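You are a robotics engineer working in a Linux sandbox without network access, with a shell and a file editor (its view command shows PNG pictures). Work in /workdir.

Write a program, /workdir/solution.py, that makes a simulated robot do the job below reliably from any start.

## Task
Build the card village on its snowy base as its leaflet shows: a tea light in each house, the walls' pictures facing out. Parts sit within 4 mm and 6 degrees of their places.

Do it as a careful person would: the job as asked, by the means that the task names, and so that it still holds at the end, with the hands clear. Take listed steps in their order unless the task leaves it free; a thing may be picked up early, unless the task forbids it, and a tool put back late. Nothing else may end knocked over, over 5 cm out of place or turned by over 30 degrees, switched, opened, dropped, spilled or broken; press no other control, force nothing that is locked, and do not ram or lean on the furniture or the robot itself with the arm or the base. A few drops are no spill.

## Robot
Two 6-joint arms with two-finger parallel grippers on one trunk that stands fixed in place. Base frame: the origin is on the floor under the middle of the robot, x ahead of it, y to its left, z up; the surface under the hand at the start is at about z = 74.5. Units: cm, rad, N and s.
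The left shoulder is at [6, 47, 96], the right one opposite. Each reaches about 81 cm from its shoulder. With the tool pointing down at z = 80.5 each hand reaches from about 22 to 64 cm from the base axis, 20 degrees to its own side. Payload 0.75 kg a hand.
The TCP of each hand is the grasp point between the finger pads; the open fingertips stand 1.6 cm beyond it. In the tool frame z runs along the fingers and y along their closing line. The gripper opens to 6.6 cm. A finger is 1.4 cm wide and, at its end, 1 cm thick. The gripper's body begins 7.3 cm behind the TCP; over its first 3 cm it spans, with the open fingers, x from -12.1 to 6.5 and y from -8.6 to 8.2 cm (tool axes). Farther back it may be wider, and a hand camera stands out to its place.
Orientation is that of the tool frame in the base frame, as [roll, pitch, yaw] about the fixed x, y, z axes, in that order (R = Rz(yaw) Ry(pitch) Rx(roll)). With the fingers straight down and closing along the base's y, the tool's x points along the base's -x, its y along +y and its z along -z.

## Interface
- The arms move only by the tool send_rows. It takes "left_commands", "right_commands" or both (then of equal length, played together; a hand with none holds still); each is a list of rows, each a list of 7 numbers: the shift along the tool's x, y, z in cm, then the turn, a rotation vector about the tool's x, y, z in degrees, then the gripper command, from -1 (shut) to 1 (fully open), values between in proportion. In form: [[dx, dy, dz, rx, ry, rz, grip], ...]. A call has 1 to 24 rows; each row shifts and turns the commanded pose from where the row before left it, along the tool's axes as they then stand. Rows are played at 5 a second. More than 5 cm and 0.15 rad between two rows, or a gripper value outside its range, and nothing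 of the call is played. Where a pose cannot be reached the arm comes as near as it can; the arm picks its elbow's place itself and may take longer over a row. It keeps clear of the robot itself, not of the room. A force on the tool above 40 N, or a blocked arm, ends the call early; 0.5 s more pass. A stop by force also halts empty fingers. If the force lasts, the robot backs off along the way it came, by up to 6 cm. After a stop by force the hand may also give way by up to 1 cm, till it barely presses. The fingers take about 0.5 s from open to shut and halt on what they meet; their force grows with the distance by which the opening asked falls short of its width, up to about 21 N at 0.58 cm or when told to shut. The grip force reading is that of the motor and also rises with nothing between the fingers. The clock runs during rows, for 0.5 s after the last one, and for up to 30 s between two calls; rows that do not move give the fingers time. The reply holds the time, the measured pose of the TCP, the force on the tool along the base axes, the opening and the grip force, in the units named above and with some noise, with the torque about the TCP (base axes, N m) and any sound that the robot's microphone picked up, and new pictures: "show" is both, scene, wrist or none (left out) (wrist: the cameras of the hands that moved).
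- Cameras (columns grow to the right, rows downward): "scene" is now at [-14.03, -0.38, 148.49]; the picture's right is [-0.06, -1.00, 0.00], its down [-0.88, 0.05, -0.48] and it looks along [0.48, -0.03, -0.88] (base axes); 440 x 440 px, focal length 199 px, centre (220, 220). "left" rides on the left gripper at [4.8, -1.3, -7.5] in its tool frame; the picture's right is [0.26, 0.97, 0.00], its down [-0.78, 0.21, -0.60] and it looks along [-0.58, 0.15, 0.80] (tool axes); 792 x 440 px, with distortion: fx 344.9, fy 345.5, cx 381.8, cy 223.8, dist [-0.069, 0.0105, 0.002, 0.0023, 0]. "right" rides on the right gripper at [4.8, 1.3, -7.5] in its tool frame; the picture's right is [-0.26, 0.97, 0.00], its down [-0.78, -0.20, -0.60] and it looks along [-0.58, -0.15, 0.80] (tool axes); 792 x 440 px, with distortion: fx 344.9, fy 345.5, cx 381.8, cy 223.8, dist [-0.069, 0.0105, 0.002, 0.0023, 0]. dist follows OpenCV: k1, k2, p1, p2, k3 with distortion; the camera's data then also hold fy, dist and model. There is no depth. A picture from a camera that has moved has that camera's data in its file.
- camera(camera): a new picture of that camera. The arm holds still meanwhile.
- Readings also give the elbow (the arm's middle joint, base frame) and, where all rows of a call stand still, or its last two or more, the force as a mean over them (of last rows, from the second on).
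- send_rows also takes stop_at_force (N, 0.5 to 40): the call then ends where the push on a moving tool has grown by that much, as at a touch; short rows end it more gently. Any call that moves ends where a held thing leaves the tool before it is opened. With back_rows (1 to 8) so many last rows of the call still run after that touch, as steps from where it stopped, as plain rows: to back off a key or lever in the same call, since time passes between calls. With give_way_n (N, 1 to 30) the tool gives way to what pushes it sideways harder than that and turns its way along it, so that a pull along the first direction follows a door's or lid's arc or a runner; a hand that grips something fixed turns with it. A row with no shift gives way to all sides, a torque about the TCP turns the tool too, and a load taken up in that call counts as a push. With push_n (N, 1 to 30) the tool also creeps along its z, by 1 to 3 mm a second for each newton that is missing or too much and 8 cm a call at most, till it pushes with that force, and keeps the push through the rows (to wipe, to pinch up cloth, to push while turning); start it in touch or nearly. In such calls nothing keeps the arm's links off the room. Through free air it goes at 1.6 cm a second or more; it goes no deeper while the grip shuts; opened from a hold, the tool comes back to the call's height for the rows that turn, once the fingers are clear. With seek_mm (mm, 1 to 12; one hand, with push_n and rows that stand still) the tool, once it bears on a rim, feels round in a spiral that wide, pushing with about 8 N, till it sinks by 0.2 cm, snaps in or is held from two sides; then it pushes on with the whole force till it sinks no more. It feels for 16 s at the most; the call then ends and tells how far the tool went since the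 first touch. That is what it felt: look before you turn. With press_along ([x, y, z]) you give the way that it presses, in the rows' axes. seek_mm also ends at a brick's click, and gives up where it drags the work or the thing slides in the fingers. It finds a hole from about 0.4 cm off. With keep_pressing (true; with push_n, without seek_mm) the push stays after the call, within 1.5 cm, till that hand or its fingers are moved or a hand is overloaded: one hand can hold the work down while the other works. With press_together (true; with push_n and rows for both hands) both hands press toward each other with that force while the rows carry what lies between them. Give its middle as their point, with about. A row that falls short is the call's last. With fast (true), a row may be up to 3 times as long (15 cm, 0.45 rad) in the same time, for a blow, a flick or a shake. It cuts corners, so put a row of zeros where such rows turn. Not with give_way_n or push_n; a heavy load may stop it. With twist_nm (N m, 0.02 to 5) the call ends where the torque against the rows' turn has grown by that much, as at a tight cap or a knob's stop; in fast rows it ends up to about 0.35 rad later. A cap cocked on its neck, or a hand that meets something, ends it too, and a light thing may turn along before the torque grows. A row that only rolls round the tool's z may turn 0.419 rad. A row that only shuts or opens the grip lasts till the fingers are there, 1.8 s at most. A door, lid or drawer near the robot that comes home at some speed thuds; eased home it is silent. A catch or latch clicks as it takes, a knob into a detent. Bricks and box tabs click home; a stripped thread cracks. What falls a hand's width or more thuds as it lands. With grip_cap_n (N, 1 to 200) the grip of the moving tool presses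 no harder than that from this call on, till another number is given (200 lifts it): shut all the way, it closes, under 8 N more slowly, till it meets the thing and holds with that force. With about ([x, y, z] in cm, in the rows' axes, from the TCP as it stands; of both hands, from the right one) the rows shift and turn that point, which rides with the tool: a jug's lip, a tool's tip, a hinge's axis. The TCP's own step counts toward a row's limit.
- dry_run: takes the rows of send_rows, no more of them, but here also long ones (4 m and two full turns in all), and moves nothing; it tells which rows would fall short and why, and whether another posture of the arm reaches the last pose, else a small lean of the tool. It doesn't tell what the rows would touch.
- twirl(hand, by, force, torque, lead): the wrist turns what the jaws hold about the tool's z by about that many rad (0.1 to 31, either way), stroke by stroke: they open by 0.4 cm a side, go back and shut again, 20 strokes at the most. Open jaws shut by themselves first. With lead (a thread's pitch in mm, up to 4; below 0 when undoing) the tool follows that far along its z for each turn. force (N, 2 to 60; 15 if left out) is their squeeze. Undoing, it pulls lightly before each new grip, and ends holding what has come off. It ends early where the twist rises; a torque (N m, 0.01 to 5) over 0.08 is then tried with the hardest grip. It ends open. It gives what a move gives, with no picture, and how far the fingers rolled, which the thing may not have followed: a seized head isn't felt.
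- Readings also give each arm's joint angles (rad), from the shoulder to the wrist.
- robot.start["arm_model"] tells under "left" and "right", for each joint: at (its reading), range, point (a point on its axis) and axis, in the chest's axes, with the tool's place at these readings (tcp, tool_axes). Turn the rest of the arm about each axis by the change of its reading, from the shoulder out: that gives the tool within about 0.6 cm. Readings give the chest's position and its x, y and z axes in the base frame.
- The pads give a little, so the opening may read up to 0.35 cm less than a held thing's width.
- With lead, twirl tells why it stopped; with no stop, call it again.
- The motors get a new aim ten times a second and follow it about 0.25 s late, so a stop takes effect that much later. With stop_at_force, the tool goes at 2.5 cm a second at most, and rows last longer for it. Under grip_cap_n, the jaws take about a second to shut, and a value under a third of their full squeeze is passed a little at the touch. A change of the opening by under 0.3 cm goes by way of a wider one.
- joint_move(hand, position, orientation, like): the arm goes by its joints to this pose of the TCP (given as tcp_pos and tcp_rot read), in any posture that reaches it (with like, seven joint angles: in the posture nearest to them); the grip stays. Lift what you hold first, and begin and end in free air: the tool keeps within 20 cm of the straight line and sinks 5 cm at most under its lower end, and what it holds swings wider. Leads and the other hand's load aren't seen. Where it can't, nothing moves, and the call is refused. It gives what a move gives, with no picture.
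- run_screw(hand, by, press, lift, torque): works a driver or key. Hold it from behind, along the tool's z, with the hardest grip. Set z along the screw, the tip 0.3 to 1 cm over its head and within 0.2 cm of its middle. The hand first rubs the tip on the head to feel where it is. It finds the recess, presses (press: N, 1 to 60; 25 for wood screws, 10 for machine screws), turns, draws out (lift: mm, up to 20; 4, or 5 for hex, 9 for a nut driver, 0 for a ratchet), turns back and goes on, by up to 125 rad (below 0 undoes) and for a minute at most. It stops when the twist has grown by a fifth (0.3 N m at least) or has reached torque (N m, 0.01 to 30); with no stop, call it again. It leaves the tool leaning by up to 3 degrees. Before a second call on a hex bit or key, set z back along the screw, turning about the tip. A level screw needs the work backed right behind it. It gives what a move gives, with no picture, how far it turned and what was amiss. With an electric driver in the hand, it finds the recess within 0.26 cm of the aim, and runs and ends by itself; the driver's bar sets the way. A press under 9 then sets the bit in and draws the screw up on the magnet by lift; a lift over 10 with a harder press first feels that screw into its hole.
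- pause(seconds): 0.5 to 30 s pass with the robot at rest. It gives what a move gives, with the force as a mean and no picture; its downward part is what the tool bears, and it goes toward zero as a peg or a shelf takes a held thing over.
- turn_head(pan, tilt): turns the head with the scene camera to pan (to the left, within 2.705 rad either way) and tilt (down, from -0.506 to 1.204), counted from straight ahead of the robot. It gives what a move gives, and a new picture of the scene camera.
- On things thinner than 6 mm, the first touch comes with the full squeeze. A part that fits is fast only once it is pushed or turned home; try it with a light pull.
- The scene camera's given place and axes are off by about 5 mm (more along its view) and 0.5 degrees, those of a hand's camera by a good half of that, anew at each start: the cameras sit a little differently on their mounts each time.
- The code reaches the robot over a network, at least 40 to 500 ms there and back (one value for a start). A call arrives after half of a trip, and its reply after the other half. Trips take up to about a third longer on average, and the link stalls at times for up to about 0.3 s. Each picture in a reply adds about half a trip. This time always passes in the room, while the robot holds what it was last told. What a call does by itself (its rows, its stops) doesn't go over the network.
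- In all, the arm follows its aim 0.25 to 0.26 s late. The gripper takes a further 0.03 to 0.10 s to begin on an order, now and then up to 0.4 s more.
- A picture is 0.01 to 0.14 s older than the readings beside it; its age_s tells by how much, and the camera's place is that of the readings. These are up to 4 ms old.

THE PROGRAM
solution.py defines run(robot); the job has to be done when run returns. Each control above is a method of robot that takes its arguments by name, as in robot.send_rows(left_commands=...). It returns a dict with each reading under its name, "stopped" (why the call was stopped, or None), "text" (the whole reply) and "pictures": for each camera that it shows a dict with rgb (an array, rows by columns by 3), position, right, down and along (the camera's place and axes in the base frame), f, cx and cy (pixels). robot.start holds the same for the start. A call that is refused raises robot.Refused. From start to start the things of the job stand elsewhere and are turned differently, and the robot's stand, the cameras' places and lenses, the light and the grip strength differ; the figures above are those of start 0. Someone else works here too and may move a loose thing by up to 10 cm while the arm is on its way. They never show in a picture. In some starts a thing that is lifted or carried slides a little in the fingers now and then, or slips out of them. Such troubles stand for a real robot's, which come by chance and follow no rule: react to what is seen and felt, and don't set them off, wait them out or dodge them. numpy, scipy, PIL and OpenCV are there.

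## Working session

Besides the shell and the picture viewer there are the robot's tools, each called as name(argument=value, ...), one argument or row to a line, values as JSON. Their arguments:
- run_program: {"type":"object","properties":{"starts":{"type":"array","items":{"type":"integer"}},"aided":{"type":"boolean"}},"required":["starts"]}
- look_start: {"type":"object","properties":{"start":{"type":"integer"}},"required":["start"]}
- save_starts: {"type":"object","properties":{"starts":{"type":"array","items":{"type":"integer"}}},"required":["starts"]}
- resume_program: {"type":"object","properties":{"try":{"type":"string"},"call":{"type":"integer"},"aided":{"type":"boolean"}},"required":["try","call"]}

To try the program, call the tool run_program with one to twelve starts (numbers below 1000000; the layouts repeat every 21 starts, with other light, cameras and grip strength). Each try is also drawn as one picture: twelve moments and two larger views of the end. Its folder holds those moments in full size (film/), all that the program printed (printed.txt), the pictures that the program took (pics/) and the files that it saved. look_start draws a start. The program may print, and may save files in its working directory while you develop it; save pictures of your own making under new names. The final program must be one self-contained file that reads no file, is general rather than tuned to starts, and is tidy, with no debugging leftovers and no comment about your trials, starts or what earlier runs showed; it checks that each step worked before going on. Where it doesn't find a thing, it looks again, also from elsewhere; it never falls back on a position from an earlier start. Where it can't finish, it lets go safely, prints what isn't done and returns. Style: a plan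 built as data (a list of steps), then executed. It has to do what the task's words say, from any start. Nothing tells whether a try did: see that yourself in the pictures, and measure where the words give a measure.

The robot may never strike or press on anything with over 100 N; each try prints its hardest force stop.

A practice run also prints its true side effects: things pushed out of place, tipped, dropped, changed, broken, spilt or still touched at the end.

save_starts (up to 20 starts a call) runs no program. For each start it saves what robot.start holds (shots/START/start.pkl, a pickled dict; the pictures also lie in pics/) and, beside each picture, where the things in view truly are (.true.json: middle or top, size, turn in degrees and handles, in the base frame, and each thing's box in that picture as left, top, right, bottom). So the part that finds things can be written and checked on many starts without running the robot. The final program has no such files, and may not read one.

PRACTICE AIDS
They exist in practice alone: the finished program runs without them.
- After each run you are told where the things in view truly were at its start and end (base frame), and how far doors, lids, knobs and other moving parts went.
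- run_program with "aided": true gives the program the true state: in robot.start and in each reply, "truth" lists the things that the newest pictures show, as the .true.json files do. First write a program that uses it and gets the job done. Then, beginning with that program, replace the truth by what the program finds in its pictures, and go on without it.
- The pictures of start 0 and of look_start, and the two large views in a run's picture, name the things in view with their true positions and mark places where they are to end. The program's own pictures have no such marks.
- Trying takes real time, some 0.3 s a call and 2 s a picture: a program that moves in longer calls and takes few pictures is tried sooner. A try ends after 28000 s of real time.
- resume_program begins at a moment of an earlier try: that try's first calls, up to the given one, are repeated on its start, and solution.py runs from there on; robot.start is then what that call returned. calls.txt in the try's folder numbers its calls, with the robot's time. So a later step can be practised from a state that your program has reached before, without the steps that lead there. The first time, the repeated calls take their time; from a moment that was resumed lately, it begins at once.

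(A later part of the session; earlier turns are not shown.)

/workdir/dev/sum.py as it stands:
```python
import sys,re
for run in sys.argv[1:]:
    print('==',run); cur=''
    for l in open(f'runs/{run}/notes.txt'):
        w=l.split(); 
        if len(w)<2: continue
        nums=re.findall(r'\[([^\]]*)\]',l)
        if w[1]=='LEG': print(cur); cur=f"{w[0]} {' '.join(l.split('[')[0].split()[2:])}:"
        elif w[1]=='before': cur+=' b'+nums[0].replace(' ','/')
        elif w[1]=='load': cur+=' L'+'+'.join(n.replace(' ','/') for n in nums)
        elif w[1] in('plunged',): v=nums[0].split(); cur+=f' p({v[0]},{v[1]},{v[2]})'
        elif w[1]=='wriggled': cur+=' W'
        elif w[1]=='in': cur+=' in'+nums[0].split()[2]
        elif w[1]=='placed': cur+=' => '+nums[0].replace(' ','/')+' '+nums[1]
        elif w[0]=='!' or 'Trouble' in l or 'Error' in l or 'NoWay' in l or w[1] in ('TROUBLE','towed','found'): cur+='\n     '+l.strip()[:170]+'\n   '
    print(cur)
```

View /workdir/start0/pics/000_scene.png

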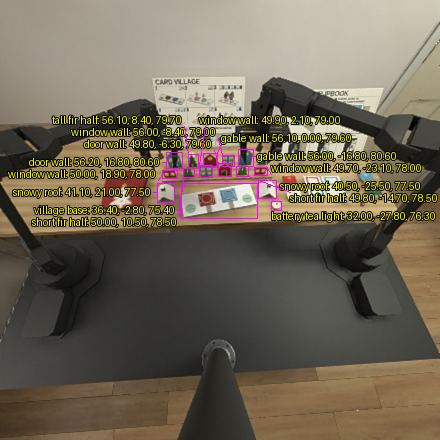

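```bash
cd /workdir; ls runs/019_start56 | head -30; ls runs/019_start56/film; python dev/sum.py 019_start56 019_start11; cat tmp/p1.txt | tail -2; ls tmp | head -100
```

```text
calls.txt
film
film.png
log.pkl
look0008.pkl
look0012.pkl
look0016.pkl
look0020.pkl
look0024.pkl
look0027.pkl
look0034.pkl
look0037.pkl
look0041.pkl
look0045.pkl
look0049.pkl
look0053.pkl
look0059.pkl
look0068.pkl
look0074.pkl
look0078.pkl
look0086.pkl
look0101.pkl
look0106.pkl
look0110.pkl
look0116.pkl
look0125.pkl
look0132.pkl
look0135.pkl
look0139.pkl
look0147.pkl
00_0s.png
01_32s.png
02_80s.png
03_113s.png
04_154s.png
05_241s.png
06_309s.png
07_430s.png
08_539s.png
09_669s.png
10_930s.png
11_994s.png
== 019_start56

55 red door right: b76/95 L66/86+123/143 p(-0.20,0.05,0.64) W L62/76+98/124 in0.04 => 204/245 -0.03 0.03 -0.04 0.29 -0.17 0.35
78 red gable left: b132/144 L59/70+71/90 p(0.14,0.08,0.58) L43/57+56/73 in-0.03 => 238/270 -0.02 0.01 -0.07 -0.02 0.11 -0.12
110 red window left: b112/149 L78/91+69/85 L75/91+94/142 p(-0.14,0.06,0.56) L60/73+73/128 in-0.02 => 211/295 -0.03 0.02 -0.10 -0.01 0.20 -0.05
139 red window right: b34/92 L57/67+108/130 p(0.04,0.12,0.73) L45/55+88/115 in-0.07 => 193/234 -0.03 0.02 -0.11 0.26 0.15 0.15
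168 red window left: b123/153 L77/92+53/91 L78/91+57/67 p(-0.15,0.25,0.86) L68/86+57/80 p(0.08,-0.06,0.58) L71/81+50/65 in0.13 => 182/240 0.05 -0.01 0.09 0.04 -0.25 -0.14
212 roof left: b115/118 L62/101+61/97 p(-0.07,0.09,0.17) L56/101+70/99 in-0.11 => 175/226 0.01 -0.14 -0.29 0.86 0.11 -0.16
238 short left: b64/126 L44/67+58/89 p(-0.07,0.01,0.76) L36/57+47/74 in0.07 => 159/262 0.01 -0.01 0.04 -0.05 0.29 -0.18
261 short right: b70/109 L53/72+84/96 p(0.02,-0.02,0.37) L35/58+70/82 in-0.01 => 170/231 -0.06 0.02 0.00 -0.04 -0.07 0.10
287 tall right: b81/178 L46/95+130/142 p(0.15,0.11,5.33) L36/82+85/116 in-0.01 => 168/263 -0.03 -0.06 -0.02 -0.32 -0.35 0.62
314 tall left: b81/136 L85/127+122/143 p(-0.12,0.17,5.72) L51/98+73/127 in-0.08 => 160/280 -0.06 0.09 -0.00 0.62 0.37 0.09
== 019_start11

57 blue door left: b174/217 L139/162+162/207 p(-0.02,0.01,0.32) L130/146+151/191 in0.00 => 319/403 0.02 0.03 -0.07 -0.04 -0.19 0.09
86 blue gable right: b98/119 L59/68+123/155 p(0.06,-0.08,0.71) L47/68+115/142 in0.05 => 185/247 0.05 -0.06 -0.05 -0.35 0.53 0.27
116 blue gable right: b91/144 L69/107+111/148 p(0.08,0.09,0.75) W L63/95+96/134 in-0.02 => 183/320 -0.01 -0.03 -0.07 1.93 -0.90 0.44
144 blue window left: b152/219 L126/145+172/199 L75/91+102/129 p(-0.02,-0.10,0.66) L91/114+80/151 in-0.08 => 125/406 -0.11 0.09 0.24 -0.12 -4.82 0.79
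180 blue window left: b112/201 L107/125+175/205 p(-0.37,-0.15,0.27) L95/117+157/191 in-0.04 => 217/260 0.06 0.06 -0.09 0.35 0.10 0.47
213 blue window right: b19/41 L110/149+165/200 L96/132+73/130 p(-0.02,0.04,0.53) L99/126+78/154 in0.07 => 229/304 -0.04 0.01 -0.10 -4.24 0.39 0.19
250 roof right: b94/98 L55/93+45/95 p(0.09,0.04,0.24) W L79/93+47/90 in-0.04 => 158/219 0.05 0.19 -0.11 -0.23 -0.38 -0.10
275 short left: b52/123 L46/70+56/86 p(-0.04,-0.05,0.52) L38/59+44/72 in0.08 => 147/261 0.07 -0.00 0.00 0.12 0.03 -0.23
301 short right: b65/115 L43/72+62/90 p(0.12,0.16,0.85) W L34/59+58/75 in0.20 => 142/219 0.01 -0.02 0.01 0.03 0.13 0.32
326 tall left: b81/136 L83/131+75/136 p(-0.09,0.19,5.52) L49/97+79/152 in-0.10 => 195/315 0.08 -0.05 -0.06 0.13 -0.11 0.28
354 tall right: b25/178
     raise Trouble(f"the {part.name} is not where it was")
   
     <run_path>.Trouble: the tall is not where it was
   
020_start0 157s TOW[-1.2  3. ] 2 9.6>2.5 (70s) bli:r15(1.5) rli:l30(2.8) bdo:l15(1.0) rdo:r15(1.1) bga:r10(1.1) rga:l30+l0(2.2) rwi:l0(1.7) rwi:r0(1.7) bwi:r35+r0(3.0) bwi:r40+r0(3.1) rro:l0(1.0) bro:r0(1.0) rsh:l0(1.0) bsh:r5(1.0) bta:r0(1.5) rta:l10(1.6)
020_start1 206s TOW[-3.6  1.5] -5 10.0>0.4 (117s) rli:l15(1.5) bli:r35(1.7) bdo:l0(1.0) rdo:l20(1.1) rga:l20(1.4) bga:r15+r10(2.1) bwi:l0(1.7) bwi:r45+l10(4.1) rwi:l0(1.7) rwi:r20+l20+l0(4.7) rro:l0(1.0) bro:r5(1.0) rsh:l0(1.0) bsh:r5(1.0) bta:r0(1.5) rta:l5(1.6)
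a.png
b.png
c.png
cal.pkl
d
d10
d11
d14
d15
d5
d6
d7
d8
d9
id0.pkl
id1.pkl
id9.pkl
log.pkl
moves.pkl
notes.txt
o0003_0.jpg
o0003_1.jpg
o0004_0.jpg
o0008_0.jpg
o0009_0.jpg
o0011_0.jpg
o0014_0.jpg
o0015_0.jpg
o0018_0.jpg
o0020_0.jpg
o0020_1.jpg
o0021_0.jpg
o0021_1.jpg
o0023_0.jpg
o0023_1.jpg
o0024_0.jpg
o0024_1.jpg
o0025_0.jpg
o0025_1.jpg
o0029_0.jpg
o0029_1.jpg
o0032_0.jpg
o0037_0.jpg
o0041_0.jpg
o0045_0.jpg
o0048_0.jpg
p1.txt
p2.txt
poses005.pkl
rack005.pkl
scenes.png
src_019
state0005.pkl
state0012.pkl
state0020.pkl
state0021.pkl
state0023.pkl
state0025.pkl
state0029.pkl
state0040.pkl
state0042.pkl
state0051.pkl
state0058.pkl
```

```bash
cd /workdir; cat dev/t3.py dev/common.py dev/s4.py; grep -h hover runs/019*/notes.txt runs/017*/notes.txt | awk -F'hold' '{print $2}' | sort | awk '{printf "%s  ", $0; if (NR%3==0) print ""}'; head -40 runs/019_start56/calls.txt | cut -c1-200 | tail -5; grep -h '!' runs/019*/notes.txt runs/017*/notes.txt runs/020*/notes.txt| cut -d' ' -f6- | sort | uniq -c | sort -rn | head
```

```text
exec(open('dev/common.py').read()); exec(open('dev/harness.py').read())
run=sys.argv[1]
class R: n=0
for f in sorted(glob.glob(f'runs/{run}/look*.pkl')):
    b=restore(f,R())
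    views=[b.imagine(a,a.q) for a in b.shot]
    out=[]
    for p in b.parts:
        if p.kind in('roof','light') and p.place and not p.place.board:
            sets=[Edges(v,[p],b.things) for v in views]; sets=[e for e in sets if len(e.rows)]
            for e in sets: e.match(6)
            out.append(f"{p.kind}{p.pose[:2,3].round(1)} {sum((e.weight>0.2).sum() for e in sets)}/{sum(len(e.rows) for e in sets)}")
    print(f[-8:-4],[a.side[0] for a in b.shot],b.rack.pose[:2,3].round(2),*out)
import sys, pickle, glob, json, time
from PIL import Image
for _f in sorted(glob.glob('/workdir/src/[a-z]_*.py')): exec(compile(open(_f).read(), _f, 'exec'))
np.set_printoptions(suppress=True, precision=3, linewidth=220)
def rd(r, side):
    T = shift(*r[side+'_tcp_pos']); T[:3,:3] = Rotation.from_euler('xyz', r[side+'_tcp_rot']).as_matrix(); return T
def save(im, name='tmp/a.png'): Image.fromarray(np.ascontiguousarray(np.clip(im,0,255).astype(np.uint8))).save(name)
def overlay(edges, k=2):
    im = cv2.resize(np.clip(edges.view.image,0,255).astype(np.uint8), None, fx=k, fy=k, interpolation=cv2.INTER_CUBIC)
    e, _, pts = edges.errors(); px = edges.view.pixels(pts)
    for p, w, x in zip(px, edges.weight, e):
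        c = (0,255,0) if w > 0 and abs(x) < 1 else (255,255,0) if w > 0 else (255,0,255)
        cv2.circle(im, tuple(int(round(v*16)) for v in (p+0.5)*k-0.5), 16, c, -1, cv2.LINE_AA, 4)
    return im
exec(open('dev/common.py').read()); exec(open('dev/harness.py').read())
class R: n=0
def hmap(b,k=3):
    H=np.zeros((43,85))
    for x,y,z in b.clutter: H[int(round((x-26)/1.5)),int(round((y+63)/1.5))]=max(z-TABLE,H[int(round((x-26)/1.5)),int(round((y+63)/1.5))])
    im=cv2.applyColorMap((H*9).clip(0,255).astype(np.uint8),cv2.COLORMAP_TURBO)[...,::-1].copy(); im[H==0]=40
    im=cv2.resize(im,None,fx=3*k,fy=3*k,interpolation=cv2.INTER_NEAREST)
    for t in b.things:
        p=apply(t.pose,t.shape.corners)[:,1::-1]; p=((p-(-63.75,25.25))*2*k).astype(np.int32)
        cv2.polylines(im,[cv2.convexHull(p)],True,(255,255,255),1)
    return im[::-1,::-1]
if __name__=='__main__':
    ims=[hmap(restore(f'runs/{r}/survey.pkl',R())) for r in sys.argv[1:]]
    save(np.vstack([np.hstack(ims[i:i+2]) for i in range(0,len(ims),2)]),'tmp/b.png')
 [-0.00 0.05 0.09 -0.05 0.38 -0.02]   [-0.01 -0.00 0.04 0.18 -0.01 0.53]   [-0.01 -0.04 -0.00 0.19 -0.27 -0.36]  
 [-0.01 0.04 -0.01 0.25 -0.45 0.37]   [-0.01 0.05 0.17 -0.21 -0.54 1.18]   [-0.02 0.00 -0.05 0.03 -0.49 -0.18]  
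 [-0.02 0.00 0.19 -1.03 -0.03 -0.00]   [-0.03 0.01 0.13 -0.09 -0.50 -0.04]   [-0.03 0.05 -0.22 0.24 0.05 0.05]  
 [-0.03 0.08 -0.11 0.07 0.09 -0.11]   [-0.04 0.00 0.07 -0.01 -0.03 0.09]   [-0.04 0.02 0.17 -0.12 -0.33 0.28]  
 [-0.06 -0.04 -0.07 0.05 0.10 0.71]   [-0.06 0.00 0.04 -0.07 -0.21 -0.21]   [-0.06 0.02 -0.39 0.16 0.06 0.44]  
 [-0.06 0.05 0.16 0.19 -0.03 0.81]   [-0.08 -0.06 -0.20 1.66 0.76 -0.54]   [-0.08 0.06 -0.06 0.28 -0.20 -0.18]  
 [-0.09 -0.08 0.36 -0.08 0.28 -0.12]   [-0.10 -0.01 0.06 -0.07 -0.08 0.04]   [-0.10 0.03 0.17 0.04 -0.44 0.07]  
 [-0.11 0.00 -0.01 0.07 0.05 0.16]   [-0.11 0.00 0.04 -0.04 0.19 0.52]   [-0.11 0.01 -0.10 -0.13 0.24 0.05]  
 [-0.13 -0.02 0.06 0.12 0.66 0.30]   [-0.13 0.01 -0.23 -0.01 0.47 0.15]   [-0.13 0.04 0.04 0.10 -0.00 -0.68]  
 [-0.31 0.10 0.02 0.18 0.01 -0.05]   [0.00 0.03 0.22 0.03 -0.21 -0.26]   [0.01 0.06 -0.34 0.16 -0.06 0.00]  
 [0.02 -0.00 0.06 0.48 0.45 0.00]   [0.02 -0.10 0.07 -0.21 -0.74 0.73]   [0.02 0.02 -0.05 -0.08 -0.19 0.07]  
 [0.02 0.02 0.14 -0.78 -0.21 0.00]   [0.02 0.03 0.30 0.94 0.46 0.01]   [0.03 0.04 0.16 -0.19 -0.14 0.14]  
 [0.04 -0.01 0.15 0.09 -0.06 -0.04]   [0.04 0.03 0.24 0.05 -0.32 -0.41]   [0.05 -0.01 0.40 -0.03 0.04 0.20]  
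 [0.05 -0.05 0.19 0.12 0.24 -0.97]   [0.06 0.01 0.11 0.02 0.05 0.18]   [0.06 0.03 0.08 -0.19 -0.02 -0.06]  
 [0.06 0.05 0.18 -0.15 -0.19 0.27]   [0.07 0.03 0.21 0.09 -0.53 0.28]   [0.08 -0.02 0.27 0.03 0.18 0.20]  
 [0.09 0.01 0.12 -0.14 -0.30 0.00]   [0.09 0.05 -0.32 0.14 -0.70 -0.40]   [0.10 0.05 0.15 -0.03 -0.38 -0.17]  
 [0.10 0.06 0.34 -0.58 -2.39 0.01]   [0.11 -0.00 0.10 0.39 0.13 0.00]   [0.11 0.04 0.07 0.02 0.32 0.26]  
 [0.12 -0.00 0.20 -0.42 -1.31 0.00]   [0.13 0.01 -0.03 0.49 1.30 -0.00]   [0.13 0.01 -0.19 0.32 0.03 0.75]  
 [0.13 0.07 0.02 -0.05 0.71 0.53]   [0.14 0.05 0.14 -0.02 -0.19 0.11]   [0.14 0.07 -0.56 0.09 -0.72 -0.06]  
 [0.15 -0.04 0.20 0.19 -0.24 -0.12]   [0.15 -0.04 0.22 0.26 -0.04 -0.02]   [0.16 0.01 -0.29 -0.11 -0.28 0.13]  
 [0.16 0.08 0.10 0.30 0.19 0.18]   [0.17 0.05 -0.72 0.04 -0.42 -0.10]   [0.22 0.05 -0.02 -0.09 -0.72 0.01]  
 [0.23 -0.03 0.01 -0.21 0.00 -0.00]   [0.38 0.05 -0.63 -0.20 -0.40 0.24]  36 136.8 s send_rows
37 137.7 s send_rows
38 144.6 s send_rows
39 150.1 s send_rows
40 154.0 s send_rows
```

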